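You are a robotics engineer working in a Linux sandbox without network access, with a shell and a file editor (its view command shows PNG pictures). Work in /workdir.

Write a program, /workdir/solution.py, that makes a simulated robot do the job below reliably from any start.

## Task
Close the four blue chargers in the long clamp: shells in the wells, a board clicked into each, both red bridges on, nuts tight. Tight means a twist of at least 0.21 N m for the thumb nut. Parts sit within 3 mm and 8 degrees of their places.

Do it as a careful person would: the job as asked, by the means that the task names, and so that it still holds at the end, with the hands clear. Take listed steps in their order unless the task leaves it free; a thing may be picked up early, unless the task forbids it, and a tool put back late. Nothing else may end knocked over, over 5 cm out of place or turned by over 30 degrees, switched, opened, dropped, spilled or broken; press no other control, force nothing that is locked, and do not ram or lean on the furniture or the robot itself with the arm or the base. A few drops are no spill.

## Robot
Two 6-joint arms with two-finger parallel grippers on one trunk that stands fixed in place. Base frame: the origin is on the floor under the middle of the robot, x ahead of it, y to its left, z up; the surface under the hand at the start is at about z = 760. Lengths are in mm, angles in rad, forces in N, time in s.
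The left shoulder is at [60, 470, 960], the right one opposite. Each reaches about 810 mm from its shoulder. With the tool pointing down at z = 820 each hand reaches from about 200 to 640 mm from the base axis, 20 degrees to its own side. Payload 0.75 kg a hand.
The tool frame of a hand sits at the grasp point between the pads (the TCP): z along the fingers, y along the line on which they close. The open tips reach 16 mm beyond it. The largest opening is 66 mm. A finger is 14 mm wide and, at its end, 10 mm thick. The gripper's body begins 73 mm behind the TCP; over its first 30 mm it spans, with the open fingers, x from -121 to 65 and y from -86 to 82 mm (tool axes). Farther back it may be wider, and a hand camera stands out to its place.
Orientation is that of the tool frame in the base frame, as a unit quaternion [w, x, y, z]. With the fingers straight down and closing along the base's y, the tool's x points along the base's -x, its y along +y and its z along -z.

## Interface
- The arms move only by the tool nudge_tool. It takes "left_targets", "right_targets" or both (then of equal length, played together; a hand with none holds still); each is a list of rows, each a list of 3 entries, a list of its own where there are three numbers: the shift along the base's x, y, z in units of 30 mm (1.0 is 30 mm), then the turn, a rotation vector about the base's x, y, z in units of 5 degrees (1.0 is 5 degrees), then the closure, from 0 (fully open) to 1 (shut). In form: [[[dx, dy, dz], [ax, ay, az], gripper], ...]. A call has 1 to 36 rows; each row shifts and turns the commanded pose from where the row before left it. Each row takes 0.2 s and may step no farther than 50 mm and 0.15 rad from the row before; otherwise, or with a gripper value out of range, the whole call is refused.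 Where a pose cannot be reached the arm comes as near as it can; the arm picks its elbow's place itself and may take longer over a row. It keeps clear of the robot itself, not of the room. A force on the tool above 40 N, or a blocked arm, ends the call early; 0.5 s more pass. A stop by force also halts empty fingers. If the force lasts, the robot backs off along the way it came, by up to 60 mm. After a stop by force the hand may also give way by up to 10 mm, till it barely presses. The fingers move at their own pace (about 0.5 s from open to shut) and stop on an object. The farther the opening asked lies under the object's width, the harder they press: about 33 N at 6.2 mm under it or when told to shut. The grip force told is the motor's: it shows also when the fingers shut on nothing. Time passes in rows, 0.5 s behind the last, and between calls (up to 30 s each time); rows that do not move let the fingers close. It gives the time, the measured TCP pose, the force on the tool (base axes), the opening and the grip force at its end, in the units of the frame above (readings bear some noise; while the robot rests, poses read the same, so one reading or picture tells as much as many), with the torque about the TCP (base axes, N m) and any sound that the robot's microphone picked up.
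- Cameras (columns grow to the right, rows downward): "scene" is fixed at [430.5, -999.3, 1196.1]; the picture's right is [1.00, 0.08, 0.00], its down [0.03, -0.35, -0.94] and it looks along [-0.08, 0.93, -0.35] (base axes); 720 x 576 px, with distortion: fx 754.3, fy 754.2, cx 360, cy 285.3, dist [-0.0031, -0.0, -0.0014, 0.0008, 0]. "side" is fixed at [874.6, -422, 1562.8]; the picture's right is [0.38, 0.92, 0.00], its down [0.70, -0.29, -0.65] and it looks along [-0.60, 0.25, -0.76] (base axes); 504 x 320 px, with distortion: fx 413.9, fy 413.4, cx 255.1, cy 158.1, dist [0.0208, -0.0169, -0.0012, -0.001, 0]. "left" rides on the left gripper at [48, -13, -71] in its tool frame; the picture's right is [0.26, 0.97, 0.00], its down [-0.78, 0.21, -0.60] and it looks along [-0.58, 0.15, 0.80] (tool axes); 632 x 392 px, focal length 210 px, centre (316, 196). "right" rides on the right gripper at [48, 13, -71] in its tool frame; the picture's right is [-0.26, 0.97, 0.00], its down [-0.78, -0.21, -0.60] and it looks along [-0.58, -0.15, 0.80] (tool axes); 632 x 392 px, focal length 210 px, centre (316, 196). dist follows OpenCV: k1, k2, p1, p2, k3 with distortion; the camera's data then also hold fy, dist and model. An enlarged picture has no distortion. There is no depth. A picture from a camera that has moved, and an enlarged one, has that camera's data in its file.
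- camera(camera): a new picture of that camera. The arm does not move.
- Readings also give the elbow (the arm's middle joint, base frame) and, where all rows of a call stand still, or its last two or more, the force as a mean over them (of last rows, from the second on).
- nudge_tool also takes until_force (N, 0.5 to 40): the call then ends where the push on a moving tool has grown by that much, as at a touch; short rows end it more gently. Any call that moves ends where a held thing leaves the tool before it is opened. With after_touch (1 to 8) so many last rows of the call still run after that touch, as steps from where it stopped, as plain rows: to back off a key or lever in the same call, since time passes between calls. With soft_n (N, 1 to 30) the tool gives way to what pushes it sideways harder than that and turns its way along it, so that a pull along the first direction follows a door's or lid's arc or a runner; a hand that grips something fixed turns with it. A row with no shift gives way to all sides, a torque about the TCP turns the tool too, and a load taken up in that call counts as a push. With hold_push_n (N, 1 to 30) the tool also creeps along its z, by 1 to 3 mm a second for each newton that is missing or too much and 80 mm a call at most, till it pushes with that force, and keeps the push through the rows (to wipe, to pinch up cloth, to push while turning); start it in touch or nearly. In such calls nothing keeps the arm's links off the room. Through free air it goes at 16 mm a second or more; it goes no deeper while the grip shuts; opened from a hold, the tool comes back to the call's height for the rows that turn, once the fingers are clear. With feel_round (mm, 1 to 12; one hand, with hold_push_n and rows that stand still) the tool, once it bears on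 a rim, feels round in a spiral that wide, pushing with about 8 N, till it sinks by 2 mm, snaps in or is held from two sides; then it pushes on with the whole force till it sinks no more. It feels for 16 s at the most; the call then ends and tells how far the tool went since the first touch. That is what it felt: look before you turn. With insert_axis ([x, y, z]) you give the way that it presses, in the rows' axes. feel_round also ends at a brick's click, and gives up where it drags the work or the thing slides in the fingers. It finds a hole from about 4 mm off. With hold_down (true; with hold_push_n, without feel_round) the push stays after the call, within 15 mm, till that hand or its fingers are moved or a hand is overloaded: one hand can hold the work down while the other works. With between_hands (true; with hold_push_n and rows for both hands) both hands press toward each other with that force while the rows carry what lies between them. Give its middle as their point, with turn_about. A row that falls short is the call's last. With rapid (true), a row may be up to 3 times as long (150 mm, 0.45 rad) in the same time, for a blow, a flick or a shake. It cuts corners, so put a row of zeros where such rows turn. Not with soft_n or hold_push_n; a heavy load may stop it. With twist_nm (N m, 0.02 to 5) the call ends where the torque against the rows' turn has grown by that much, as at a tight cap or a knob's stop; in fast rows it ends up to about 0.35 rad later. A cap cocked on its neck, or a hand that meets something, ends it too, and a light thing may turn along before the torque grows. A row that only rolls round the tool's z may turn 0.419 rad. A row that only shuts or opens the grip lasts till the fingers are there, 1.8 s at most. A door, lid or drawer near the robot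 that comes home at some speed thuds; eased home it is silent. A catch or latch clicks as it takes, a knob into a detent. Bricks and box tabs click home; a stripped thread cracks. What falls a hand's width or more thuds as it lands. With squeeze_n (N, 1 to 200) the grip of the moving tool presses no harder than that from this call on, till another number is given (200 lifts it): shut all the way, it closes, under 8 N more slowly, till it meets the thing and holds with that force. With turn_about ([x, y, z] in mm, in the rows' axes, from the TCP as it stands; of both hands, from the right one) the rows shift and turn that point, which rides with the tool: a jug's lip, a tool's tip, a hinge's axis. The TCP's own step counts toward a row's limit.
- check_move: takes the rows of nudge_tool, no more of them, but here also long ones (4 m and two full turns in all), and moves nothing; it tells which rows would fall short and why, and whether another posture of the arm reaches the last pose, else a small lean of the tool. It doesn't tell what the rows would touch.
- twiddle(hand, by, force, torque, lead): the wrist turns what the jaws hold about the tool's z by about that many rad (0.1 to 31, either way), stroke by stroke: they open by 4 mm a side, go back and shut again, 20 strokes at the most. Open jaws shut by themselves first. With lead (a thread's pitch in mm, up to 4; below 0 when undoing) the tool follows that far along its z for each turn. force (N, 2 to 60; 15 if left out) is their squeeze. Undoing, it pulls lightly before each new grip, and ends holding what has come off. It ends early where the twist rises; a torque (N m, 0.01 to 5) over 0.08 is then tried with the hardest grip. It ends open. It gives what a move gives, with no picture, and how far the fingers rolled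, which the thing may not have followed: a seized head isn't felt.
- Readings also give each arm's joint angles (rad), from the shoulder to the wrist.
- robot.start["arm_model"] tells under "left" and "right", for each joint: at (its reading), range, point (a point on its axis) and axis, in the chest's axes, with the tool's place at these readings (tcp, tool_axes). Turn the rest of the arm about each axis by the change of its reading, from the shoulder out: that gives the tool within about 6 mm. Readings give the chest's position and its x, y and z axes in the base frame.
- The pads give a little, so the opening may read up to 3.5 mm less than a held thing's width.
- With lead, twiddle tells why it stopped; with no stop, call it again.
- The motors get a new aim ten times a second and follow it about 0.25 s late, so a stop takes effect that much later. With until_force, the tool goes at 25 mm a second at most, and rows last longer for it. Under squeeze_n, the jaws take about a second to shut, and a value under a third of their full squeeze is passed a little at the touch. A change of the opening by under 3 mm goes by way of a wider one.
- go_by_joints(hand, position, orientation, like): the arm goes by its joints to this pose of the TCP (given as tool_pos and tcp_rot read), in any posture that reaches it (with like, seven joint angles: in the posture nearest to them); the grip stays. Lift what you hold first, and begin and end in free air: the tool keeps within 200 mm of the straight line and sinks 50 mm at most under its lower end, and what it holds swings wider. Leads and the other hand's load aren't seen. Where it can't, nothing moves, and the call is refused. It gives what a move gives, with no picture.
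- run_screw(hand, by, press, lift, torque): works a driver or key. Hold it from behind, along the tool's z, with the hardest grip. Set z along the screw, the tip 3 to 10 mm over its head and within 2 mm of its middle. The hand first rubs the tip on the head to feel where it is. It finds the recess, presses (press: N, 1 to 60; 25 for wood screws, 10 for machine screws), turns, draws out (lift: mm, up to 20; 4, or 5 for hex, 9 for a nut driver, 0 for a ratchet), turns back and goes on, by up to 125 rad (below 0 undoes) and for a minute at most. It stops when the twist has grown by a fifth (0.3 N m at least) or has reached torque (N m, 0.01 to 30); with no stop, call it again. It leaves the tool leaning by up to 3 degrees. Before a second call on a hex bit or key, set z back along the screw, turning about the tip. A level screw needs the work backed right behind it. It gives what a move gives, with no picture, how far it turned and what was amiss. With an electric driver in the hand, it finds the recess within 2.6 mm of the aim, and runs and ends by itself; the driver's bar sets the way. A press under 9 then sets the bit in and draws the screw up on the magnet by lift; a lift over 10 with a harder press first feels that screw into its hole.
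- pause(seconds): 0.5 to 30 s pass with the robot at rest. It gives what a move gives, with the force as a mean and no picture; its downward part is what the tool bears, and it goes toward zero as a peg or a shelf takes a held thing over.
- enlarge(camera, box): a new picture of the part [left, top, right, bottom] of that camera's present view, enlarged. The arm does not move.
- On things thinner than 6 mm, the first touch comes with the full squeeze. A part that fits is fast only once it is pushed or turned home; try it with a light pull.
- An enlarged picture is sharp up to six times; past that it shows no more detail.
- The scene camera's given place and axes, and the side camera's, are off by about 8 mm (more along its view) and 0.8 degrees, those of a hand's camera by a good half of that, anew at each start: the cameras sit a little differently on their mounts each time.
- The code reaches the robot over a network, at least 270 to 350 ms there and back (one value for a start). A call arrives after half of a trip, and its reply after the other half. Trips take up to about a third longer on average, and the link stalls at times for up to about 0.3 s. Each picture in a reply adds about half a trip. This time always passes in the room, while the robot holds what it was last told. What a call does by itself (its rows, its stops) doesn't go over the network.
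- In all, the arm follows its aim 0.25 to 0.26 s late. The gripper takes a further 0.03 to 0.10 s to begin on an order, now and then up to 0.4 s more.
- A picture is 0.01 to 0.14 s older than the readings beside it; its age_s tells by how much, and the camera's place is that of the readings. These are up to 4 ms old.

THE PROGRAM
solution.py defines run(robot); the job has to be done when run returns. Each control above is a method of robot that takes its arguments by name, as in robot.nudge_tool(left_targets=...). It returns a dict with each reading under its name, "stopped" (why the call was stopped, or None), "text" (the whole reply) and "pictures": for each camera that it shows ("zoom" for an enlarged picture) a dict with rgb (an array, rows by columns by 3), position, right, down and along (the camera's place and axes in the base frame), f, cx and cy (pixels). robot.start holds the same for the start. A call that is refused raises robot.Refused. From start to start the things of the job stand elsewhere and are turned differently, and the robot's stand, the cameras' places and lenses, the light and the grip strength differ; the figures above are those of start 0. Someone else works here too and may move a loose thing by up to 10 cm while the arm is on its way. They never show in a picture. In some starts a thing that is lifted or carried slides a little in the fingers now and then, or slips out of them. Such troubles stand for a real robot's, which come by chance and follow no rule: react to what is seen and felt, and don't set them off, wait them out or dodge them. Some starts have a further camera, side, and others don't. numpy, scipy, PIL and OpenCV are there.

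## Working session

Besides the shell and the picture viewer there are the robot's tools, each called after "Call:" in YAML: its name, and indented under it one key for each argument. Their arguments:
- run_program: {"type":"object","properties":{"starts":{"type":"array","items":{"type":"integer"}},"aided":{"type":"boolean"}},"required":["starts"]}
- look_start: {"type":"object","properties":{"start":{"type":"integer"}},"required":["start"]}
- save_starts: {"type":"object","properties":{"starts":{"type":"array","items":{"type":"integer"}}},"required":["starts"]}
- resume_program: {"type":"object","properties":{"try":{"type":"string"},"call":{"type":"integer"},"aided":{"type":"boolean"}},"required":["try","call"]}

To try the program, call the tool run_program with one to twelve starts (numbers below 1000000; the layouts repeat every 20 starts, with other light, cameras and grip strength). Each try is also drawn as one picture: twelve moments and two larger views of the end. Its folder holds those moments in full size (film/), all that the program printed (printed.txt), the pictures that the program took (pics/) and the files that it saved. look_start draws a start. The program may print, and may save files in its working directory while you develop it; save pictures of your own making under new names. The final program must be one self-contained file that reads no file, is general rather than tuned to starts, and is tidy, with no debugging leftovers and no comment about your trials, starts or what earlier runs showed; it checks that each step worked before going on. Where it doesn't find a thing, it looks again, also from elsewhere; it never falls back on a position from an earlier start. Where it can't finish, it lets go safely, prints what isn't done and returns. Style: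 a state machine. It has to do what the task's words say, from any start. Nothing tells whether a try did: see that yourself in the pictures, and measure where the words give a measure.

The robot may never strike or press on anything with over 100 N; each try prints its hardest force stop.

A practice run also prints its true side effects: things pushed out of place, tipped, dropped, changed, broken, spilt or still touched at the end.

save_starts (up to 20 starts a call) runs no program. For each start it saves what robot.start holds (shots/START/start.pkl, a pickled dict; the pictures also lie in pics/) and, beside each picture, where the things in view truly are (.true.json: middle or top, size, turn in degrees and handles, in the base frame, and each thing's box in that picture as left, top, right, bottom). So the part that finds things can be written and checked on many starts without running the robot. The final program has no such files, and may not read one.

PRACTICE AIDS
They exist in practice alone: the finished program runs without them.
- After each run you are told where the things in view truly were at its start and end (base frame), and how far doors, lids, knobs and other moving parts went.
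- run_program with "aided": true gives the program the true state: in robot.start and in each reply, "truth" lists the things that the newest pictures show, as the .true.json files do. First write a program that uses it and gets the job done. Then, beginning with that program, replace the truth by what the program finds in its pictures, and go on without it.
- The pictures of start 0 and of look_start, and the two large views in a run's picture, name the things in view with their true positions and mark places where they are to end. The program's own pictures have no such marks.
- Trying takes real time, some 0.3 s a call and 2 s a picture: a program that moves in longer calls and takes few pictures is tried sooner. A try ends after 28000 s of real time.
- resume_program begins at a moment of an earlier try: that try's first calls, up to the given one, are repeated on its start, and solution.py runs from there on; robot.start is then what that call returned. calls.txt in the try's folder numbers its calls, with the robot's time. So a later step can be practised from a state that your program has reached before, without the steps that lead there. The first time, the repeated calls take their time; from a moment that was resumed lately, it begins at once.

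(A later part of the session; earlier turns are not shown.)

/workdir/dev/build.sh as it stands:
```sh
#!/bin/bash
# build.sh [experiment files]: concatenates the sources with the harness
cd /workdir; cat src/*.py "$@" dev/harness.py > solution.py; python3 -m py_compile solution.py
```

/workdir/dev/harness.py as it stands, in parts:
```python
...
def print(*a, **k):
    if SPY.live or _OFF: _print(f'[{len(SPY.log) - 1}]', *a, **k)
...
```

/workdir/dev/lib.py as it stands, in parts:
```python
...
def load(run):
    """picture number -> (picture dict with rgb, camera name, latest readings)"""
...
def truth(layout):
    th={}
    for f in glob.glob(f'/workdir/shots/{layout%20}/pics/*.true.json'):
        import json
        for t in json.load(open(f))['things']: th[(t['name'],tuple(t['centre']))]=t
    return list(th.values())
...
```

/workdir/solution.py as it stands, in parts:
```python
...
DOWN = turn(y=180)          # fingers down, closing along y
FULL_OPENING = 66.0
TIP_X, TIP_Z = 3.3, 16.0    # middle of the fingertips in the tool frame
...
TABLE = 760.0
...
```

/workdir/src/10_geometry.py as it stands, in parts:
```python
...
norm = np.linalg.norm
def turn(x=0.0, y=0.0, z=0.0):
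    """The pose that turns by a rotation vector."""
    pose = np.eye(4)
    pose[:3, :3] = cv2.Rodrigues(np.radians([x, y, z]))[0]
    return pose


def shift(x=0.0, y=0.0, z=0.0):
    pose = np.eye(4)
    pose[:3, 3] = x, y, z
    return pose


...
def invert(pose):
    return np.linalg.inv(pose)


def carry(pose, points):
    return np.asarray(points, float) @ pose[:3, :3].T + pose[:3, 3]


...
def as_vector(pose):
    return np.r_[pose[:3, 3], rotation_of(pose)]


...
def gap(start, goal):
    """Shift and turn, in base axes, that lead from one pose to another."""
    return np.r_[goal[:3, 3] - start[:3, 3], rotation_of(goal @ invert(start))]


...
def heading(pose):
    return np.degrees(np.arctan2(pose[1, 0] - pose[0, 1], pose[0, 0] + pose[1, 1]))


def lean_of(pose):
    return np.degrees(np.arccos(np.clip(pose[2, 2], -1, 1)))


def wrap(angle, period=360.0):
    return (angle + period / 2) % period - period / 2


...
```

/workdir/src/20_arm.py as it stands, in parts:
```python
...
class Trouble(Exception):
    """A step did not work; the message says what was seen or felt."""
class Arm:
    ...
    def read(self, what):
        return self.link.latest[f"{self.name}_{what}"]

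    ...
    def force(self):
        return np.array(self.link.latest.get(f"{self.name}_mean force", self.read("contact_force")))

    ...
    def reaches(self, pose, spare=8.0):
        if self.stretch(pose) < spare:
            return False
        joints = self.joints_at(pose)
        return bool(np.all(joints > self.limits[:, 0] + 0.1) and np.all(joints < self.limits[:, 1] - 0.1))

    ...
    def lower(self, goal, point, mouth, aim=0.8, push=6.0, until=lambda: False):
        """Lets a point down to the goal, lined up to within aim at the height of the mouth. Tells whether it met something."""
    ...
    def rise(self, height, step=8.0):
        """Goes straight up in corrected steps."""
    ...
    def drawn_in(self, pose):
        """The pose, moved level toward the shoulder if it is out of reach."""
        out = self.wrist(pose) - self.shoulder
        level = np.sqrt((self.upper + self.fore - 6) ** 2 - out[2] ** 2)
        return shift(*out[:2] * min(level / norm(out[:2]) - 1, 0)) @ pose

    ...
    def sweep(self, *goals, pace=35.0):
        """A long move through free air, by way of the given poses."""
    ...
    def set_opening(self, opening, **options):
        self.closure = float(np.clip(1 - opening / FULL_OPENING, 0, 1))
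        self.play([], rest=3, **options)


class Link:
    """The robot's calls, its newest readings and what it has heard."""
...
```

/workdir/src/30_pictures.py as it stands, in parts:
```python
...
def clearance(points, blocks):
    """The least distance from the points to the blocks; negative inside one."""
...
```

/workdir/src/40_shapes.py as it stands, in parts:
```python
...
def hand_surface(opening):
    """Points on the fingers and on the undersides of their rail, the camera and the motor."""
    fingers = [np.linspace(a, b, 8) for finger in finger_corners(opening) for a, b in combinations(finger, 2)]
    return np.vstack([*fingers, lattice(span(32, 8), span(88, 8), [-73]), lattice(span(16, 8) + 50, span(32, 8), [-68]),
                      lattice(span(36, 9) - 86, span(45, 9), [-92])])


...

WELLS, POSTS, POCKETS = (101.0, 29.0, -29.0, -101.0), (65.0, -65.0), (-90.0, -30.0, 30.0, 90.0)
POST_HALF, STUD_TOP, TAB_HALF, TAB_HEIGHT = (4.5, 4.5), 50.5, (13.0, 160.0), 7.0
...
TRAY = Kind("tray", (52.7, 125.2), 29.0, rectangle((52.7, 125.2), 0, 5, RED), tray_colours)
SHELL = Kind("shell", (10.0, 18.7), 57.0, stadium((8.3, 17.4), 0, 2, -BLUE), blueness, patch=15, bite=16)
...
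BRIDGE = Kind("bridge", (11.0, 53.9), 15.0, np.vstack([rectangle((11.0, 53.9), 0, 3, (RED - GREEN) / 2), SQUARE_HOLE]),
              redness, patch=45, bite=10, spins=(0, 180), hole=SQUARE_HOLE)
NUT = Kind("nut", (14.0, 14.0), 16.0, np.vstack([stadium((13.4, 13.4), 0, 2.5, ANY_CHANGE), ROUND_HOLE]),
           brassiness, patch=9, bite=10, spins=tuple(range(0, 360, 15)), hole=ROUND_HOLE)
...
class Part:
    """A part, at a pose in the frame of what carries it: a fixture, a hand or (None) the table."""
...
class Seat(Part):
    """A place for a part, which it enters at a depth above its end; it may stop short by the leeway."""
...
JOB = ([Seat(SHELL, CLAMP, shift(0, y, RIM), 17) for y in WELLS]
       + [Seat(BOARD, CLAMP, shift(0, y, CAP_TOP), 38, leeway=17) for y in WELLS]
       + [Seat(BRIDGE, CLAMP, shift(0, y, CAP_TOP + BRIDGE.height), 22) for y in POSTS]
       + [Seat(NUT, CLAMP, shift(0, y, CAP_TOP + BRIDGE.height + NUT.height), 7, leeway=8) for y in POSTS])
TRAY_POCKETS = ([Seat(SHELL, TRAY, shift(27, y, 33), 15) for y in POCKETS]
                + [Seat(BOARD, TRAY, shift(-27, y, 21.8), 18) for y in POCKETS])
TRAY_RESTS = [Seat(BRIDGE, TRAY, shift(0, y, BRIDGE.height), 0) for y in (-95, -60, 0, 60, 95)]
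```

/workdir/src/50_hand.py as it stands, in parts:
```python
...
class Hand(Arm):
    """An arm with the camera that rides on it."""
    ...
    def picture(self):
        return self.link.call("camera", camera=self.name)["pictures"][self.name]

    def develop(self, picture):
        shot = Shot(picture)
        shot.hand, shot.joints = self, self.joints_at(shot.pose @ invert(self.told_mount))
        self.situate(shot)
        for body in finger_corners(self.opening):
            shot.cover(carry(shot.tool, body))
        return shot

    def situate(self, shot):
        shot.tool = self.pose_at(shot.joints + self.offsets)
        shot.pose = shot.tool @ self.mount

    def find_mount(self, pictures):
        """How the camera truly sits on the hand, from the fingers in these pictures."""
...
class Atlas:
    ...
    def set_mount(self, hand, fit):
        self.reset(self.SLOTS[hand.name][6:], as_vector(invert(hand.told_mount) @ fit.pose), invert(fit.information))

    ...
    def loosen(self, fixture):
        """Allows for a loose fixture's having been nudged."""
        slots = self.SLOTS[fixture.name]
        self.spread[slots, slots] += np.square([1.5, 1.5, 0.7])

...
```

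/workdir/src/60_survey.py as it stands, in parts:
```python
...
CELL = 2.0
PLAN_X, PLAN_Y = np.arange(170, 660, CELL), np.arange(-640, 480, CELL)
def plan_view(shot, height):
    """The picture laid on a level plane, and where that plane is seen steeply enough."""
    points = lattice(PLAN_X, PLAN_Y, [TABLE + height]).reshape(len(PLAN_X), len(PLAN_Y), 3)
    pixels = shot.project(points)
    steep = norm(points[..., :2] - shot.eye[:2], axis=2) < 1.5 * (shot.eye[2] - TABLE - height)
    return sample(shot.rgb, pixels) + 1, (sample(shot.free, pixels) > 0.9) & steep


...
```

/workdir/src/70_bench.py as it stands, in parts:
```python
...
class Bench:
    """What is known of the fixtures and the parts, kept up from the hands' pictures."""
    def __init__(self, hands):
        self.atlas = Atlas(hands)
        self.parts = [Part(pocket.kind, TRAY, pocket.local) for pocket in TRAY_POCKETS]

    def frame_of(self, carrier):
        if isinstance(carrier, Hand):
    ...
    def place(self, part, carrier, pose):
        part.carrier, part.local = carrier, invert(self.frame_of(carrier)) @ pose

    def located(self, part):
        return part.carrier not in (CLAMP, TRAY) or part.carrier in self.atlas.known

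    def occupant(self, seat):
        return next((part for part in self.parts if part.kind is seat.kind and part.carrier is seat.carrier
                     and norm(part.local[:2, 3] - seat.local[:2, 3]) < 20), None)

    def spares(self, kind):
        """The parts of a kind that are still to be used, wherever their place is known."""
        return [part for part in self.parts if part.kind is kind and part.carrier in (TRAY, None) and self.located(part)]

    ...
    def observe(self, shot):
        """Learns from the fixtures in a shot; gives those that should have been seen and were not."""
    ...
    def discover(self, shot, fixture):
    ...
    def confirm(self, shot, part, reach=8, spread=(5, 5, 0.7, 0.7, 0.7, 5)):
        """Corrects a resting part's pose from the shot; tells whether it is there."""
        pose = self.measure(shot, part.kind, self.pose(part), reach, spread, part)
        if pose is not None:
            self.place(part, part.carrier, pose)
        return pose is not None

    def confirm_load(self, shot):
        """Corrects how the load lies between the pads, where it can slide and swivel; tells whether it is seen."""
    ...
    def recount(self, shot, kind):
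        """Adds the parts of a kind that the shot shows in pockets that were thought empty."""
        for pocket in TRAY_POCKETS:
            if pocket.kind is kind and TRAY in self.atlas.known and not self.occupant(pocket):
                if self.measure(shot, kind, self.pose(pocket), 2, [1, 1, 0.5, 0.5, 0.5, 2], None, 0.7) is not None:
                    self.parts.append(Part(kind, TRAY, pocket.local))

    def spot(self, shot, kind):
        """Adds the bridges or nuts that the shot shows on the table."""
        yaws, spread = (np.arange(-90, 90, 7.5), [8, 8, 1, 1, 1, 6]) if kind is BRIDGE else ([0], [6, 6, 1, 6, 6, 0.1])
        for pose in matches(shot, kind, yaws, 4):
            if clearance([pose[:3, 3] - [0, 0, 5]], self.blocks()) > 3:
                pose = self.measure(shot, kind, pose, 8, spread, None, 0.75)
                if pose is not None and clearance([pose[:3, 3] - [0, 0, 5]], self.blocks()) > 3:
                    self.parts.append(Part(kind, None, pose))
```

```bash
cd /workdir; python3 - <<'EOF'
s=open('src/70_bench.py').read()
s=s.replace("clearance([pose[:3, 3] - [0, 0, 5]], self.blocks()) > 3","clearance([pose[:3, 3]], self.blocks()) > 8.5")
s=s.rstrip('\n')+'''

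    def free_spots(self, shot):
        """Places on the mat that the shot shows to be bare for some way round."""
        rgb, seen = plan_view(shot, 0)
        bare = seen & (rgb[..., 1] > 1.2 * rgb[..., 0]) & (rgb[..., 1] > rgb[..., 2]) & (PLAN_X > 200)[:, None]
        room = cv2.distanceTransform(bare.astype(np.uint8), cv2.DIST_L2, 5) * CELL
        return [(PLAN_X[i], PLAN_Y[j]) for i, j in np.argwhere(room > 40) if i % 15 == j % 15 == 0]


'''
open('src/70_bench.py','w').write(s)
EOF
cat > src/80_plans.py <<'EOF'
# ------------------------------------------------------------------ choosing hands and grips

HOVER = 26.0                # a held part waits this far over the mouth of its seat
TILTS = range(0, 37, 4)     # a hand reaches farther with its fingers leaning outward
RELAY_COST = 14.0           # in degrees of tilt

Plan = namedtuple("Plan", "cost hand part spin grip seat")


def gripping(kind, tilt=0.0, along=0.0):
    """The tool's pose on a part: closing across it, the camera toward its +y."""
    return (shift(0, along, -kind.bite / 3) @ turn(x=tilt) @ turn(z=-90) @ DOWN
            @ shift(z=2 / 3 * kind.bite - TIP_Z))


def opening_for(kind):
    return 2 * kind.half[0] + 13


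def facing(hand):
    """Seats are taken so that the hand leans, and its camera looks, toward the other hand's side."""
    return turn(z=0 if hand.name == "right" else 180)


class Planner:
    def __init__(self, bench, right, left):
        self.bench, self.right, self.left = bench, right, left

    def strain(self, hand, tool, kind, blocks):
        """What speaks against a pose of the tool: infinite if it is out of reach or meets something."""
        if not (hand.reaches(tool, 12) and hand.reaches(shift(z=55) @ tool, 3)):
            return np.inf
        room = clearance(carry(tool, hand_surface(opening_for(kind))), blocks)
        return 4 * max(6 - room, 0) if room > -2 else np.inf

    def moves(self, hand, part, seats):
        """The ways in which one hand can bring a part to one of the seats."""
        kind, pose, blocks = part.kind, self.bench.pose(part), self.bench.blocks(part)
        spins = [turn(z=spin) @ facing(hand) for spin in kind.spins]
        for tilt in TILTS:
            ways = []
            for along in (0, -15, 15, -30, 30) if kind is BRIDGE else (0,):
                grip = gripping(kind, tilt, along)
                starts = [self.strain(hand, pose @ spin @ grip, kind, blocks)
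                          + abs(wrap(heading(pose @ spin @ facing(hand)))) / 100 for spin in spins]
                for seat in seats if min(starts) < np.inf else ():
                    if not (tilt and kind is NUT and seat.carrier is CLAMP):
                        end = self.bench.pose(seat) @ shift(z=seat.leeway) @ facing(hand) @ grip
                        cost = tilt + abs(along) / 2 + min(starts) + self.strain(hand, end, kind, blocks)
                        ways += [Plan(cost, hand, part, spins[np.argmin(starts)], grip, seat)] * int(cost < np.inf)
            yield from ways
            if len({way.seat for way in ways if way.cost < tilt + 6}) == len(seats):
                return

    def onward_cost(self, rest, seat):
        stand_in = Part(rest.kind, rest.carrier, rest.local)
        return min((way.cost for way in self.moves(self.right, stand_in, [seat])), default=np.inf)

    def rests(self, kind, spots):
        """Where a part can be left for another grip."""
        seats = [rest for rest in TRAY_POCKETS + TRAY_RESTS if rest.kind is kind and self.bench.located(rest)]
        if kind is NUT:
            nearest = sorted(spots, key=lambda spot: norm(spot - self.bench.atlas.pose(CLAMP)[:2, 3] + [110, 0]))
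            seats = [Seat(NUT, None, shift(*spot, TABLE + NUT.height), 0) for spot in nearest[:6]]
        return [rest for rest in seats if not self.bench.occupant(rest)]

    def route(self, seat, spots):
        """The best next move toward filling the seat, directly or by way of a rest; None if there is none."""
        spares = self.bench.spares(seat.kind)
        ways = [way for part in spares for way in self.moves(self.right, part, [seat])]
        if min((way.cost for way in ways), default=np.inf) > 24:
            onward = {rest: self.onward_cost(rest, seat) for rest in self.rests(seat.kind, spots)}
            rests = [rest for rest, cost in onward.items() if cost < np.inf]
            for hand, part in product((self.left, self.right), spares if rests else ()):
                if hand is self.left or part.carrier is None:
                    ways += [way._replace(cost=RELAY_COST + max(way.cost, onward[way.seat]) + way.cost / 10)
                             for way in self.moves(hand, part, rests)]
        return min(ways, key=lambda way: way.cost, default=None)


EOF
cat > src/90_job.py <<'EOF'
# ------------------------------------------------------------------ the job

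CLEAR_HEIGHT = 875.0        # on the way, nothing hangs lower than this
MOST_TROUBLES = 8           # for one seat
PROBES = [(0, 0), (0, 0), (0, 2), (0, -2), (1.5, 0), (-1.5, 0), (0, 4), (0, -4)]    # aims at a seat, try by try


def vantage(x, y, z, pitch, yaw):
    return shift(x, y, z) @ turn(y=pitch) @ turn(z=yaw) @ DOWN


PARKS = {"right": vantage(300, -400, 1080, 0, -60), "left": vantage(300, 300, 1080, 0, -15)}
VANTAGES = {"right": [vantage(380, -260, 1100, 8, 15), vantage(490, -260, 1060, 8, 15), vantage(450, -200, 1000, 0, -60),
                      vantage(450, -500, 1020, 0, -90), vantage(330, -130, 1020, 0, -90)],
            "left": [PARKS["left"], vantage(480, 280, 1060, 8, -15), vantage(420, 260, 1020, 0, 60),
                     vantage(330, 130, 1020, 0, 90)]}


class Job:
    """The state machine: each state is a method that gives the next one."""

    def __init__(self, robot):
        self.link = Link(robot)
        self.right, self.left = Hand(self.link, "right"), Hand(self.link, "left")
        self.bench = Bench([self.right, self.left])
        self.planner = Planner(self.bench, self.right, self.left)
        self.open_seats = list(JOB)
        self.busy = None            # the hand that is out of its parking place
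        self.plan, self.spots = None, []
        self.troubles = self.probes = 0

    def run(self):
        state = self.survey
        while state:
            try:
                state = state()
            except Trouble as trouble:
                state = self.recover(trouble)

    # ---- moving and looking

    def employ(self, hand):
        if self.busy not in (None, hand):
            self.travel(self.busy, PARKS[self.busy.name])
        self.busy = hand

    def travel(self, hand, goal):
        """Moves up, across and down, unless the goal is close by."""
        hang = TIP_Z + (hand.load.kind.height if hand.load else 0)
        vias = [hand.drawn_in(shift(z=CLEAR_HEIGHT + hang - pose[2, 3]) @ pose)
                for pose in (hand.pose, goal) if pose[2, 3] - hang < CLEAR_HEIGHT]
        step = gap(hand.pose, goal)
        hand.sweep(*(vias if norm(step[:2]) > 30 or norm(step[3:]) > 40 else []), goal)

    def look(self, hand):
        shot = hand.develop(hand.picture())
        shot.missed = self.bench.observe(shot)
        return shot

    def take_stock(self, shot):
        for kind in (BRIDGE, NUT):
            self.bench.spot(shot, kind)
        self.spots += self.bench.free_spots(shot)

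    def step_for(self, hand, part_pose):
        """The tool's pose that puts the load at this pose."""
        return part_pose @ invert(hand.load.local)

    # ---- states

    def survey(self):
        """Both cameras learn how they sit on their hands, and find the fixtures and the parts."""
        for hand, count in ((self.left, 1), (self.right, 3)):
            pictures = [self.link.robot.start["pictures"][hand.name]]
            for pose in VANTAGES[hand.name][:count]:
                hand.sweep(pose)
                pictures.append(hand.picture())
            self.bench.atlas.set_mount(hand, hand.find_mount(pictures))
            shots = [hand.develop(picture) for picture in pictures]
            for step in (self.bench.observe, self.take_stock):
                for shot in shots:
                    hand.situate(shot)
                    step(shot)
        self.busy = self.right
        return self.choose

    def choose(self):
        if not self.open_seats:
            return self.finish
        self.plan = CLAMP in self.bench.atlas.known and self.planner.route(self.open_seats[0], self.spots)
        return self.approach if self.plan else self.search

    def search(self):
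        """Looks from one place after another until there is a way to go on."""
        seat, self.spots = self.open_seats[0], []
        for hand in (self.busy, self.left if self.busy is self.right else self.right):
            for pose in sorted(VANTAGES[hand.name], key=lambda pose: norm(gap(hand.pose, pose)[:2])):
                self.employ(hand)
                self.travel(hand, pose)
                shot = self.look(hand)
                if TRAY in shot.missed:
                    self.bench.atlas.known.discard(TRAY)
                    self.bench.discover(shot, TRAY)
                self.take_stock(shot)
                self.bench.recount(shot, seat.kind)
                if CLAMP in self.bench.atlas.known and self.planner.route(seat, self.spots):
                    return self.choose
        raise Trouble(f"no {seat.kind.name} was found within reach")

    def approach(self):
        """Hovers over the part and makes sure of its place."""
        _, hand, part, spin, grip, _ = self.plan
        self.employ(hand)
        hand.closure = 1 - opening_for(part.kind) / FULL_OPENING
        hover = shift(z=part.kind.bite + 26) @ self.bench.pose(part) @ spin @ grip
        self.travel(hand, hand.drawn_in(hover))
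        self.bench.atlas.loosen(TRAY)
        shot = self.look(hand)
        if self.bench.confirm(shot, part, 10, (6, 6, 1, 8, 8, 0.1) if part.kind is NUT else (6, 6, 0.7, 0.7, 0.7, 5)):
            return self.grasp
        if part.carrier is TRAY and TRAY in shot.missed:
            self.bench.atlas.known.discard(TRAY)
            self.bench.discover(shot, TRAY)
        else:
            self.bench.parts.remove(part)
            self.take_stock(shot)
        raise Trouble(f"the {part.kind.name} is not where it was")

    def grasp(self):
        _, hand, part, spin, grip, _ = self.plan
        pose = self.bench.pose(part)
        pose = shift(*pose[:3, 3]) @ turn(z=heading(pose)) @ spin
        goal, tips = pose @ grip, shift(z=TIP_Z)
        if norm(gap(hand.pose, goal)[:2]) > 5:
            hand.sweep(shift(z=part.kind.bite + 15) @ goal)
        if hand.lower(goal @ tips, tips, 3, aim=1.2) and gap(hand.pose, goal)[2] < -part.kind.bite / 2:
            raise Trouble(f"the fingers met something over the {part.kind.name}")
        hand.set_opening(0)
        if abs(hand.opening - 2 * part.kind.half[0] + 1) > 3:
            raise Trouble(f"the fingers closed to {hand.opening:.0f} mm on the {part.kind.name}")
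        depth = next((pocket.depth + 8 for pocket in TRAY_POCKETS if self.bench.occupant(pocket) is part), 8)
        self.bench.place(part, hand, self.bench.pose(part) @ spin)
        part.local[1, 3] = 0
        hand.load, self.probes = part, 0
        hand.rise(depth)
        return self.bring

    def seat_pose(self):
        hand, seat = self.plan.hand, self.plan.seat
        pose = self.bench.pose(seat)
        if seat.kind is BOARD and seat.carrier is CLAMP:
            shell = self.bench.occupant(Part(SHELL, CLAMP, seat.local))
            pose = shift(*self.bench.pose(shell)[:2, 3], pose[2, 3]) @ turn(z=heading(self.bench.pose(shell)))
        return pose @ facing(hand)

    def bring(self):
        """Holds the part over its seat and looks at both."""
        hand, seat = self.plan.hand, self.plan.seat
        self.travel(hand, hand.drawn_in(self.step_for(hand, self.seat_pose() @ shift(z=seat.depth + HOVER))))
        self.check_hold()
        shot = self.look(hand)
        if not self.bench.confirm_load(shot):
            raise Trouble(f"the {seat.kind.name} is not seen in the fingers")
        return self.insert

    def check_hold(self):
        hand = self.plan.hand
        if hand.opening < hand.load.kind.half[0]:
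            part, hand.load = hand.load, None
            self.bench.parts.remove(part)
            raise Trouble(f"the {part.kind.name} has slipped out of the fingers")

    def insert(self):
        hand, seat = self.plan.hand, self.plan.seat
        pose = self.seat_pose() @ shift(*PROBES[self.probes % len(PROBES)])
        foot = shift(z=-min(seat.kind.height, 45))
        goal, point = pose @ foot, hand.load.local @ foot
        step = gap(hand.pose @ point, goal)
        if norm(step[:2]) > 5 or norm(step[3:]) > 4:
            hand.sweep(self.step_for(hand, pose @ shift(z=seat.depth + HOVER - 8)))
        met = hand.lower(goal @ shift(z=-5), point, seat.depth + 5, push=5)
        self.check_hold()
        short = -gap(hand.pose @ point, goal)[2]
        if met and short < seat.leeway:
            return self.tighten if seat.kind is NUT and seat.carrier is CLAMP else self.release
        self.probes += 1
        hand.rise(seat.depth - short + 8)
        raise Trouble(f"the {seat.kind.name} stopped {short:.0f} mm over its seat")

    def release(self):
        hand, seat = self.plan.hand, self.plan.seat
        part, hand.load = hand.load, None
        self.bench.place(part, seat.carrier, self.bench.pose(part) @ facing(hand))
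        part.local[2, 3] = seat.local[2, 3]
        hand.set_opening(opening_for(part.kind))
        hand.rise(part.kind.bite + 20, step=12)
        return self.click if part.kind is BOARD and seat.carrier is CLAMP else self.verify

    def click(self):
        """Presses the board home with the shut fingertips, beside its socket."""
        hand, tips = self.plan.hand, shift(TIP_X, 0, TIP_Z)
        for along in (8, -8):
            goal = self.seat_pose() @ shift(y=along) @ turn(z=-90) @ DOWN
            hand.closure, self.link.heard = 1.0, ""
            hand.sweep(shift(z=18) @ goal @ invert(tips))
            hand.lower(shift(z=-6) @ goal, tips, 12, aim=1.5, push=16, until=lambda: "snap" in self.link.heard)
            hand.rise(20, step=12)
            if "snap" in self.link.heard:
                hand.set_opening(opening_for(BOARD))
                return self.verify
        raise Trouble("the board did not click")

    def tighten(self):
        raise NotImplementedError

    def verify(self):
        """Looks whether the part sits where it was put."""
        _, hand, part, _, _, seat = self.plan
        shot = self.look(hand)
        if not self.bench.confirm(shot, part, 4, (2, 2, 2, 2, 2, 0.1 if part.kind is NUT else 3)):
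            self.bench.parts.remove(part)
            raise Trouble(f"the {part.kind.name} is not seen in its seat")
        if seat in self.open_seats:
            self.open_seats.remove(seat)
            self.troubles = 0
        return self.choose

    def recover(self, trouble):
        print(f"Trouble: {trouble}")
        self.troubles += 1
        if self.troubles > MOST_TROUBLES:
            return None
        if self.busy.load:
            return self.bring
        return self.choose

    def finish(self):
        self.travel(self.busy, PARKS[self.busy.name])


def run(robot):
    Job(robot).run()
EOF
cat > dev/trace.py <<'EOF'


# ---- development tracing and checkpoints
import io as _io, sys as _sys, types as _types
_CONST = {f'{n}{i}': o for n in ('JOB', 'TRAY_POCKETS', 'TRAY_RESTS') for i, o in enumerate(globals()[n])}
_CONST.update({k.name: k for k in (CLAMP, TRAY, SHELL, BOARD, BRIDGE, NUT)})
def _dump(job):
    ids = {id(o): n for n, o in _CONST.items()}; ids[id(job.link.robot)] = 'robot'
    class P(_pickle.Pickler):
        def persistent_id(s, o):
            if isinstance(o, type) and globals().get(o.__name__) is o and o.__module__ == Job.__module__: return 'class:' + o.__name__
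            return ids.get(id(o))
    keep = job.link.latest; job.link.latest = None; f = _io.BytesIO(); P(f).dump(job.__dict__); job.link.latest = keep; return f.getvalue()
def _restore(job, data):
    class U(_pickle.Unpickler):
        def persistent_load(s, n): return job.link.robot if n == 'robot' else globals()[n[6:]] if n.startswith('class:') else _CONST[n]
    d = U(_io.BytesIO(data)).load(); job.__dict__.update(d)
def _v(v, d=1): return '(' + ' '.join(f'{x:.{d}f}' for x in v) + ')'
VERBOSE = globals().get('VERBOSE', 1); _steps = []; POINTS = {}
def _wrap(cls, name, after=None, before=None):
    f = getattr(cls, name)
    def g(s, *a, **k):
        b = before(s, *a, **k) if before else None
        r = f(s, *a, **k)
        if after: after(s, r, b, *a, **k)
        return r
    g.__name__ = name; setattr(cls, name, g)
def _lower_before(h, goal, point, mouth, **k): _steps.clear(); h._g = (goal, point, mouth)
def _lower_after(h, r, b, goal, point, mouth, **k):
    h._g = None; print(f'   lower n{len(_steps)} met={r}', *_steps[-(12 if VERBOSE > 1 else 7):])
def _steer_after(h, r, b, *a):
    if getattr(h, '_g', None):
        e = -gap(h.pose @ h._g[1], h._g[0]); _steps.append(f'[{e[0]:.1f} {e[1]:.1f} z{e[2]:.1f} F{h.force[2]:.0f}{" " + str(h.link.latest["heard"]) if h.link.latest.get("heard") else ""}]')
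_wrap(Arm, 'lower', _lower_after, _lower_before); _wrap(Arm, 'steer', _steer_after)
def _show_fit(s, r, b, model, pose, *a, **k): s.last = r if len(model) > 20 or not hasattr(s, 'last') else s.last
_wrap(Shot, 'fit', _show_fit)
_wrap(Bench, 'confirm', lambda s, r, b, shot, part, *a, **k: print(f'   confirm p{SPY.n} {part.kind.name} {r} s{shot.last.support:.2f}/{shot.last.count} moved', _v(as_vector(invert(b) @ s.pose(part))), 'at', _v(part.local[:3, 3]), 'missed' * bool(getattr(shot, 'missed', 0)), *[f.name for f in getattr(shot, 'missed', [])]), lambda s, shot, part, *a, **k: s.pose(part))
_wrap(Bench, 'confirm_load', lambda s, r, b, shot: print(f'   load p{SPY.n} {r} s{shot.last.support:.2f}/{shot.last.count} slid', _v(as_vector(invert(b) @ shot.hand.load.local)), f'w{shot.hand.opening}', 'missed' * bool(shot.missed), *[f.name for f in shot.missed]), lambda s, shot: shot.hand.load.local)
def _state(name):
    f = getattr(Job, name)
    def g(job, *a):
        if not a: POINTS[len(SPY.log) - 1, name] = _dump(job)
        if name in globals().get('STOP', ()) and SPY.moved: raise _End
        SPY.moved = True
        if name == 'approach':
            p = job.plan; print(f'== {len(JOB) - len(job.open_seats)} {p.part.kind.name} {p.hand.name} cost {p.cost:.0f} tilt {lean_of(p.grip @ DOWN):.0f} along {p.grip[1, 3]:.0f} from', _v(job.bench.pose(p.part)[:3, 3], 0), 'to', p.seat.carrier and p.seat.carrier.name, _v(p.seat.local[:3, 3], 0))
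        elif VERBOSE > 1 or name in ('search', 'tighten', 'finish'): print(' >', name)
        return f(job, *a)
    g.__name__ = name; setattr(Job, name, g)
for _n in 'choose search approach grasp bring insert release click tighten verify finish'.split():
    if hasattr(Job, _n): _state(_n)
def main(robot):
    SPY.moved = False
    try:
        if 'RESUME' not in globals(): return Job(robot).run()
        folder, call, name = RESUME; old = _pickle.load(open(f'/workdir/runs/{folder}/log.pkl', 'rb')); points = _pickle.load(open(f'/workdir/runs/{folder}/points.pkl', 'rb'))
        POINTS.update({k: v for k, v in points.items() if k[0] < call})
        SPY.log = old[:call + 1]; SPY.n = sum(len(r['pictures']) for _, _, r in SPY.log)
        job = Job.__new__(Job); job.link = Link(robot); _restore(job, points[call, name])
        job.link.latest = [r for _, _, r in SPY.log if 'right_tool_pos' in r][-1]
        job.survey = getattr(job, globals().get('ENTER', name)); _d = _dump
        def first(): del job.survey; return getattr(job, globals().get('ENTER', name))
        job.survey = first; job.run()
    finally:
        if not _OFF: _pickle.dump(POINTS, open('points.pkl', 'wb'))
EOF
echo "STOP=('tighten',)" > dev/opt.py; dev/build.sh dev/opt.py dev/trace.py
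cat > dev/t11.py <<'EOF'
# offline: plans for each surveyed layout
exec(open('/workdir/dev/t10.py').read().split("    T=truth(st)")[0]+'''
    L,R=H; PL=Planner(B,R,L); spots=sum([B.free_spots(s) for s in shots],[]); out=[]; t0=time.time()
    for seat in JOB:
        for _ in range(3):
            p=PL.route(seat,spots)
            if not p: out.append(seat.kind.name+'?'); break
            out.append(f'{p.part.kind.name[:2]}{p.hand.name[0].upper()}{lean_of(p.grip@DOWN):.0f}'+(f'/{p.cost:.0f}' if abs(p.cost-lean_of(p.grip@DOWN))>2 else ''))
            p.part.carrier,p.part.local=p.seat.carrier,p.seat.local
            if p.seat is seat: break
    print(st,*out,len(spots),f'{time.time()-t0:.0f}s')
''')
EOF
cd dev; python3 t11.py $(cd ../runs; ls -d 006*)
```

```text
20 shR0 shR0 shR0 shR16 boR0 boR0 boR0 boR4 brR0 brR8 nuR0 nuR0 206 1s
21 shR0 shR16 shL0/14 shR0 shL0/14 shR0 boR0 boR8 boL0/14 boR0 boL0/14 boR0 brR0 brL0/16 brR0/2 nuR0 nuR0 315 2s
22 shR20 shL12/35 shR20 shL12/35 shR20 shL12/35 shR20 boR8 boL0/22 boR8 boL0/22 boR8 boL0/22 boR8 brR0 brL4/26 brR12 nuR0 nuR8/24 nuR0 232 3s
23 shR0 shR0 shR0 shR0 boR0 boR0 boR0 boR0 brL0/16 brR0/2 brR0/39 nuR0 nuR0 209 7s
24 shR0 shR20 shL12/35 shR20 shL12/35 shR20 boR0 boR4 boR20 boL0/18 boR4 brR0 brR4 nuR0 nuR8/23 nuR0 278 3s
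25 shR24 shL0/38 shR24 shL0/38 shR24 shL0/38 shR24 boR12 boL0/26 boR12 boL0/26 boR12 boL0/26 boR12 brR0 brR12 nuR0 nuR0 282 1s
26 shR0 shR20 shR36 shL36/54 shR36 boR0 boR4 boR20 boL12/35 boR20 brR0 brR32/40 nuR0 nuR0 168 2s
27 shR28 shL4/42 shR28 shL4/42 shR28 shL4/42 shR28 boR16 boL0/30 boR16 boL0/30 boR16 boL0/30 boR16 brR0 brR0/9 nuR0 nuR16/52 nuR0 267 3s
28 shR0 shR0 shR0 shR12 boR0 boR0 boR0 boR8 brR0 brL0/16 brR0/2 nuR0 nuR0 231 2s
29 shell? shell? shell? shell? boR24 boL0/38 boR24 boL0/38 boR24 boL0/38 boR24 brL0/51 brR20/35 bridge? nuR0 nuR0 274 2s
```

```bash
cd /workdir; python3 - <<'EOF'
s=open('src/40_shapes.py').read()
s=s.replace("(101.0, 29.0, -29.0, -101.0)","(29.0, -29.0, -101.0, 101.0)")
s=s.replace("TRAY_RESTS = [","RESTS = TRAY_POCKETS + [JOB[3]] + [")
open('src/40_shapes.py','w').write(s)
s=open('src/70_bench.py').read()
s=s.replace("""        self.parts = [Part(pocket.kind, TRAY, pocket.local) for pocket in TRAY_POCKETS]
""","""        self.parts = [Part(pocket.kind, TRAY, pocket.local) for pocket in TRAY_POCKETS]
        self.fitted = []        # the parts that are in their final places
""")
s=s.replace("part.kind is kind and part.carrier in (TRAY, None) and self.located(part)","part.kind is kind and part not in self.fitted and self.located(part)")
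s=s.replace('''"""Places on the mat that the shot shows to be bare for some way round."""''','''"""Places on the mat, each with how far round it the shot shows the mat to be bare."""''')
s=s.replace("[(PLAN_X[i], PLAN_Y[j]) for i, j in np.argwhere(room > 40) if i % 15 == j % 15 == 0]","[(PLAN_X[i], PLAN_Y[j], room[i, j]) for i, j in np.argwhere(room > 40) if i % 10 == j % 10 == 0]")
s=s.replace("(PLAN_X > 200)","(PLAN_X > 190)")
open('src/70_bench.py','w').write(s)
s=open('src/80_plans.py').read()
s=s.replace("hand.reaches(tool, 12) and hand.reaches(shift(z=55) @ tool, 3)","hand.reaches(tool, 8) and hand.reaches(shift(z=35) @ tool, 4)")
a=s.index("    def rests("); b=s.index("    def route(")
s=s[:a]+'''    def rests(self, kind, spots):
        """Where a part can be left for another grip."""
        seats = [rest for rest in RESTS if rest.kind is kind and self.bench.located(rest)]
        if kind in (BRIDGE, NUT):
            roomy = {(x, y) for x, y, room in spots if room > kind.half[1] + 12}
            nearest = sorted(roomy, key=lambda spot: np.hypot(spot[0] - 300, spot[1] + (kind is NUT) * 200))
            seats += [Seat(kind, None, shift(x, y, TABLE + kind.height), 0) for x, y in nearest[:4]]
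        return [rest for rest in seats if not self.bench.occupant(rest)]

'''+s[b:]
s=s.replace("""        ways = [way for part in spares for way in self.moves(self.right, part, [seat])]
""","""        ways = [way for hand in (self.right, self.left)[:1 + (seat.kind is SHELL)] for part in spares
                for way in self.moves(hand, part, [seat])]
""")
s=s.replace("for rest in self.rests(seat.kind, spots)}","for rest in self.rests(seat.kind, spots) if rest is not seat}")
open('src/80_plans.py','w').write(s)
s=open('src/90_job.py').read()
s=s.replace("""        if seat in self.open_seats:
            self.open_seats.remove(seat)
""","""        if seat is self.open_seats[0]:
            self.open_seats.remove(seat)
            self.bench.fitted.append(part)
""")
s=s.replace("for pocket in TRAY_POCKETS if self.bench.occupant(pocket) is part), 8)","for rest in RESTS if self.bench.occupant(rest) is part), 8)").replace("next((pocket.depth + 8","next((rest.depth + 8")
open('src/90_job.py','w').write(s)
s=open('dev/trace.py').read().replace("'TRAY_POCKETS', 'TRAY_RESTS'","'RESTS'"); open('dev/trace.py','w').write(s)
s=open('dev/t11.py').read().replace("if p.seat is seat: break","if p.seat is seat: B.fitted.append(p.part); break").replace("else ''))","else '')+('' if p.seat is seat else '>'+(p.seat.carrier.name[0] if p.seat.carrier else 'm')))"); open('dev/t11.py','w').write(s)
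EOF
dev/build.sh dev/opt.py dev/trace.py; cd dev; python3 t11.py 006_start2{1,2,3,5,6,7,9}
```

```text
21 shR0 shR12 shL0/14>t shR0 shL0/14>t shR0 boR0 boR8 boL0/14>t boR0 boL0/14>t boR0 brR0 brL0/16>t brR0/2 nuR0 nuR0 696 6s
22 shR20 shL8/35>t shR20 shL8/35>t shR20 shL8/35>t shR20 boR8 boL0/22>t boR8 boL0/22>t boR8 boL0/22>t boR8 brR0 brL0/26>t brR12 nuR0 nuR8/24>m nuR0 523 8s
23 shR0 shR0 shR0 shR0 boR0 boR0 boR0 boR0 brL0/16>t brR0/2 brR0/39 nuR0 nuR0 456 12s
25 shR24 shL0/38>t shR24 shL0/38>t shR24 shL36 boR8 boL0/22>t boR8 boL0/22>t boR8 boL0/22>t boR8 brR0 brR12 nuR0 nuR0 644 5s
26 shR0 shR16 shR36 shL36/55>t shR36 boR0 boR4 boR20 boL12/35>t boR20 brR0 brR32/40 nuR0 nuR0 353 4s
27 shR28 shL4/42>t shR28 shL4/42>t shR28 shL4/42>t shR28 boR12 boL0/26>t boR12 boL0/26>t boR12 boL0/26>t boR12 brR0 brR0/9 nuR0 nuR12/53>m nuR0 608 6s
29 shL32/49>c shR0 shL32/49>c shR0 shL32/49>c shR0 shL32 boR24 boL0/38>t boR24 boL0/38>t boR24 boL0/38>t boR24 brL24/41>m brR0 bridge? nuR0 nuR0 614 5s
```

Call:
run_program:
  starts: [8]

```text
start 8: the program ran to its end; ended at 510 s after 329 calls; force stops 0; side effects: lot board is still touched; picture: runs/018_start8/film.png
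truly, at the start (base frame, mm): blue shell middle [364.0, 72.0, 793.0], turned -102.0 degrees; blue shell middle [352.0, 13.0, 793.0], turned -102.0 degrees; blue shell middle [340.0, -46.0, 793.0], turned -102.0 degrees; blue shell middle [328.0, -105.0, 793.0], turned -102.0 degrees; red bridge middle [365.0, 189.0, 767.0], turned -24.0 degrees; red bridge middle [501.0, -126.0, 767.0], turned 83.0 degrees; tested board middle [312.0, 82.0, 791.0], turned -101.0 degrees; tested board middle [300.0, 24.0, 791.0], turned -102.0 degrees; tested board middle [287.0, -35.0, 791.0], turned -102.0 degrees; tested board middle [275.0, -94.0, 791.0], turned -102.0 degrees; thumb nut middle [293.0, -226.0, 768.0], turned 105.0 degrees; thumb nut middle [322.0, -390.0, 768.0], turned 15.0 degrees; grey kit tray middle [320.0, -11.0, 774.0], turned -102.0 degrees; tester power button middle [544.0, 75.0, 787.0], slid to -0.0 (shut 0.0, open 3.0); test button middle [544.0, 122.0, 787.0], slid to -0.0 (shut 0.0, open 3.0); usb test plug middle [503.0, 25.0, 764.0], turned -90.0 degrees
truly, at the end (base frame, mm): blue shell middle [410.0, -178.0, 792.0], turned -91.0 degrees; blue shell middle [411.0, -380.0, 792.0], turned -90.0 degrees; blue shell middle [410.0, -309.0, 792.0], turned -90.0 degrees; blue shell middle [410.0, -250.0, 792.0], turned -90.0 degrees; red bridge middle [365.0, 189.0, 767.0], turned -24.0 degrees; red bridge middle [501.0, -126.0, 767.0], turned 83.0 degrees; tested board middle [312.0, 82.0, 791.0], turned -101.0 degrees; tested board middle [300.0, 24.0, 791.0], turned -101.0 degrees; tested board middle [288.0, -35.0, 791.0], turned -101.0 degrees; tested board middle [412.0, -247.0, 854.0], turned -90.0 degrees; thumb nut middle [293.0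, -226.0, 768.0], turned 105.0 degrees; thumb nut middle [322.0, -390.0, 768.0], turned 15.0 degrees; fitted charger board middle [591.0, -166.0, 770.0], turned -50.0 degrees; charger middle [600.0, -158.0, 770.0], turned -50.0 degrees; closing jig middle [630.0, -280.0, 781.0], turned -90.0 degrees; fitted charger board middle [567.0, -64.0, 770.0], turned -105.0 degrees
truly, parts that move: tester power button slides from 0 (shut) to 3 (open) mm: -0 at the start, -0 to -0 on the way, -0 at the end; test button slides from 0 (shut) to 3 (open) mm: -0 at the start, -0 to -0 on the way, -0 at the end
[181]    load p23 False s0.59/20 slid (-0.0 0.0 0.0 -0.0 0.0 -0.0) w15.5 
[181] Trouble: the board is not seen in the fingers
[183]    load p24 True s0.75/22 slid (0.1 -3.1 -6.6 -13.2 -0.0 0.1) w15.5 
[198]    lower n14 met=True [-0.7 0.1 z40.2 F3] [-0.2 0.2 z38.3 F2] [0.6 0.3 z36.3 F2] [1.4 0.8 z33.4 F2] [0.6 0.2 z30.1 F4] [0.5 0.6 z29.8 F7] [1.9 1.8 z29.3 F12]
[202] Trouble: the board stopped 24 mm over its seat
[204]    load p25 True s0.79/22 slid (0.1 0.1 1.0 -0.6 0.0 0.1) w15.4 
[216]    lower n12 met=True [0.1 0.4 z42.8 F2] [-0.2 -0.3 z40.3 F3] [-0.4 -0.1 z37.1 F4] [-0.2 -0.5 z34.1 F3] [-0.7 -0.3 z30.8 F2] [0.4 0.5 z30.3 F6] [1.4 1.6 z29.9 F11]
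[220] Trouble: the board stopped 25 mm over its seat
[222]    load p26 True s0.75/22 slid (0.1 0.8 0.2 -0.0 0.0 0.1) w15.4 
[234]    lower n12 met=True [-0.6 -0.5 z43.1 F2] [-1.3 -1.1 z38.8 F2] [-1.8 -1.2 z35.3 F1] [0.8 -0.6 z34.4 F3] [0.7 -1.0 z30.9 F2] [0.5 0.1 z30.5 F5] [1.7 1.0 z30.0 F11]
[238] Trouble: the board stopped 25 mm over its seat
[240]    load p27 True s0.80/22 slid (0.1 -0.5 0.2 0.1 0.0 0.1) w15.4 
[253]    lower n13 met=True [-1.3 -1.5 z42.2 F2] [0.3 -0.7 z41.7 F2] [0.9 -0.0 z39.5 F2] [0.7 -0.2 z37.7 F3] [-0.2 0.3 z33.4 F1] [1.6 1.3 z32.1 F6] [2.0 1.2 z31.6 F8]
[256] Trouble: the board stopped 27 mm over its seat
[258]    load p28 True s0.87/22 slid (-0.0 0.2 0.1 0.5 -0.0 0.1) w15.4 
[270]    lower n12 met=True [-0.6 0.2 z43.2 F2] [0.2 -0.2 z40.5 F3] [0.1 -0.4 z37.5 F3] [-0.6 -0.2 z34.5 F2] [-1.0 0.6 z31.7 F4] [-0.1 1.3 z30.9 F6] [0.1 1.2 z30.4 F11]
[274] Trouble: the board stopped 25 mm over its seat
[276]    load p29 True s0.76/22 slid (0.1 -0.3 0.1 0.3 -0.0 0.1) w15.4 
[294]    lower n18 met=True [-0.2 1.2 z41.2 F2] [0.4 -0.6 z40.9 F1] [0.1 -0.3 z39.2 F2] [-0.0 -0.1 z36.0 F2] [0.9 0.6 z34.1 F2] [1.2 1.2 z31.4 F3] [2.0 1.9 z30.8 F8]
[297] Trouble: the board stopped 26 mm over its seat
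[299]    load p30 True s0.81/22 slid (-0.1 0.2 0.2 0.7 -0.0 0.1) w15.4 
[310]    lower n11 met=True [0.1 0.3 z45.7 F2] [0.8 0.1 z43.2 F2] [0.0 0.4 z40.3 F3] [0.2 -0.1 z37.9 F3] [-0.6 -0.3 z35.0 F3] [-0.7 -0.2 z32.7 F3] [0.2 -0.2 z31.9 F9]
[313] Trouble: the board stopped 27 mm over its seat
[315]    load p31 True s0.79/22 slid (0.2 -0.1 0.0 -0.1 0.0 0.1) w15.4 
[326]    lower n10 met=True [-0.3 0.0 z45.8 F2] [-0.0 -0.5 z42.4 F2] [-1.0 -0.7 z38.5 F1] [-0.1 -0.9 z36.2 F2] [0.5 -0.4 z33.6 F3] [0.8 0.2 z32.4 F5] [1.6 1.0 z31.9 F8]
[329] Trouble: the board stopped 27 mm over its seat
real time 500 calls 329 pics 31
```

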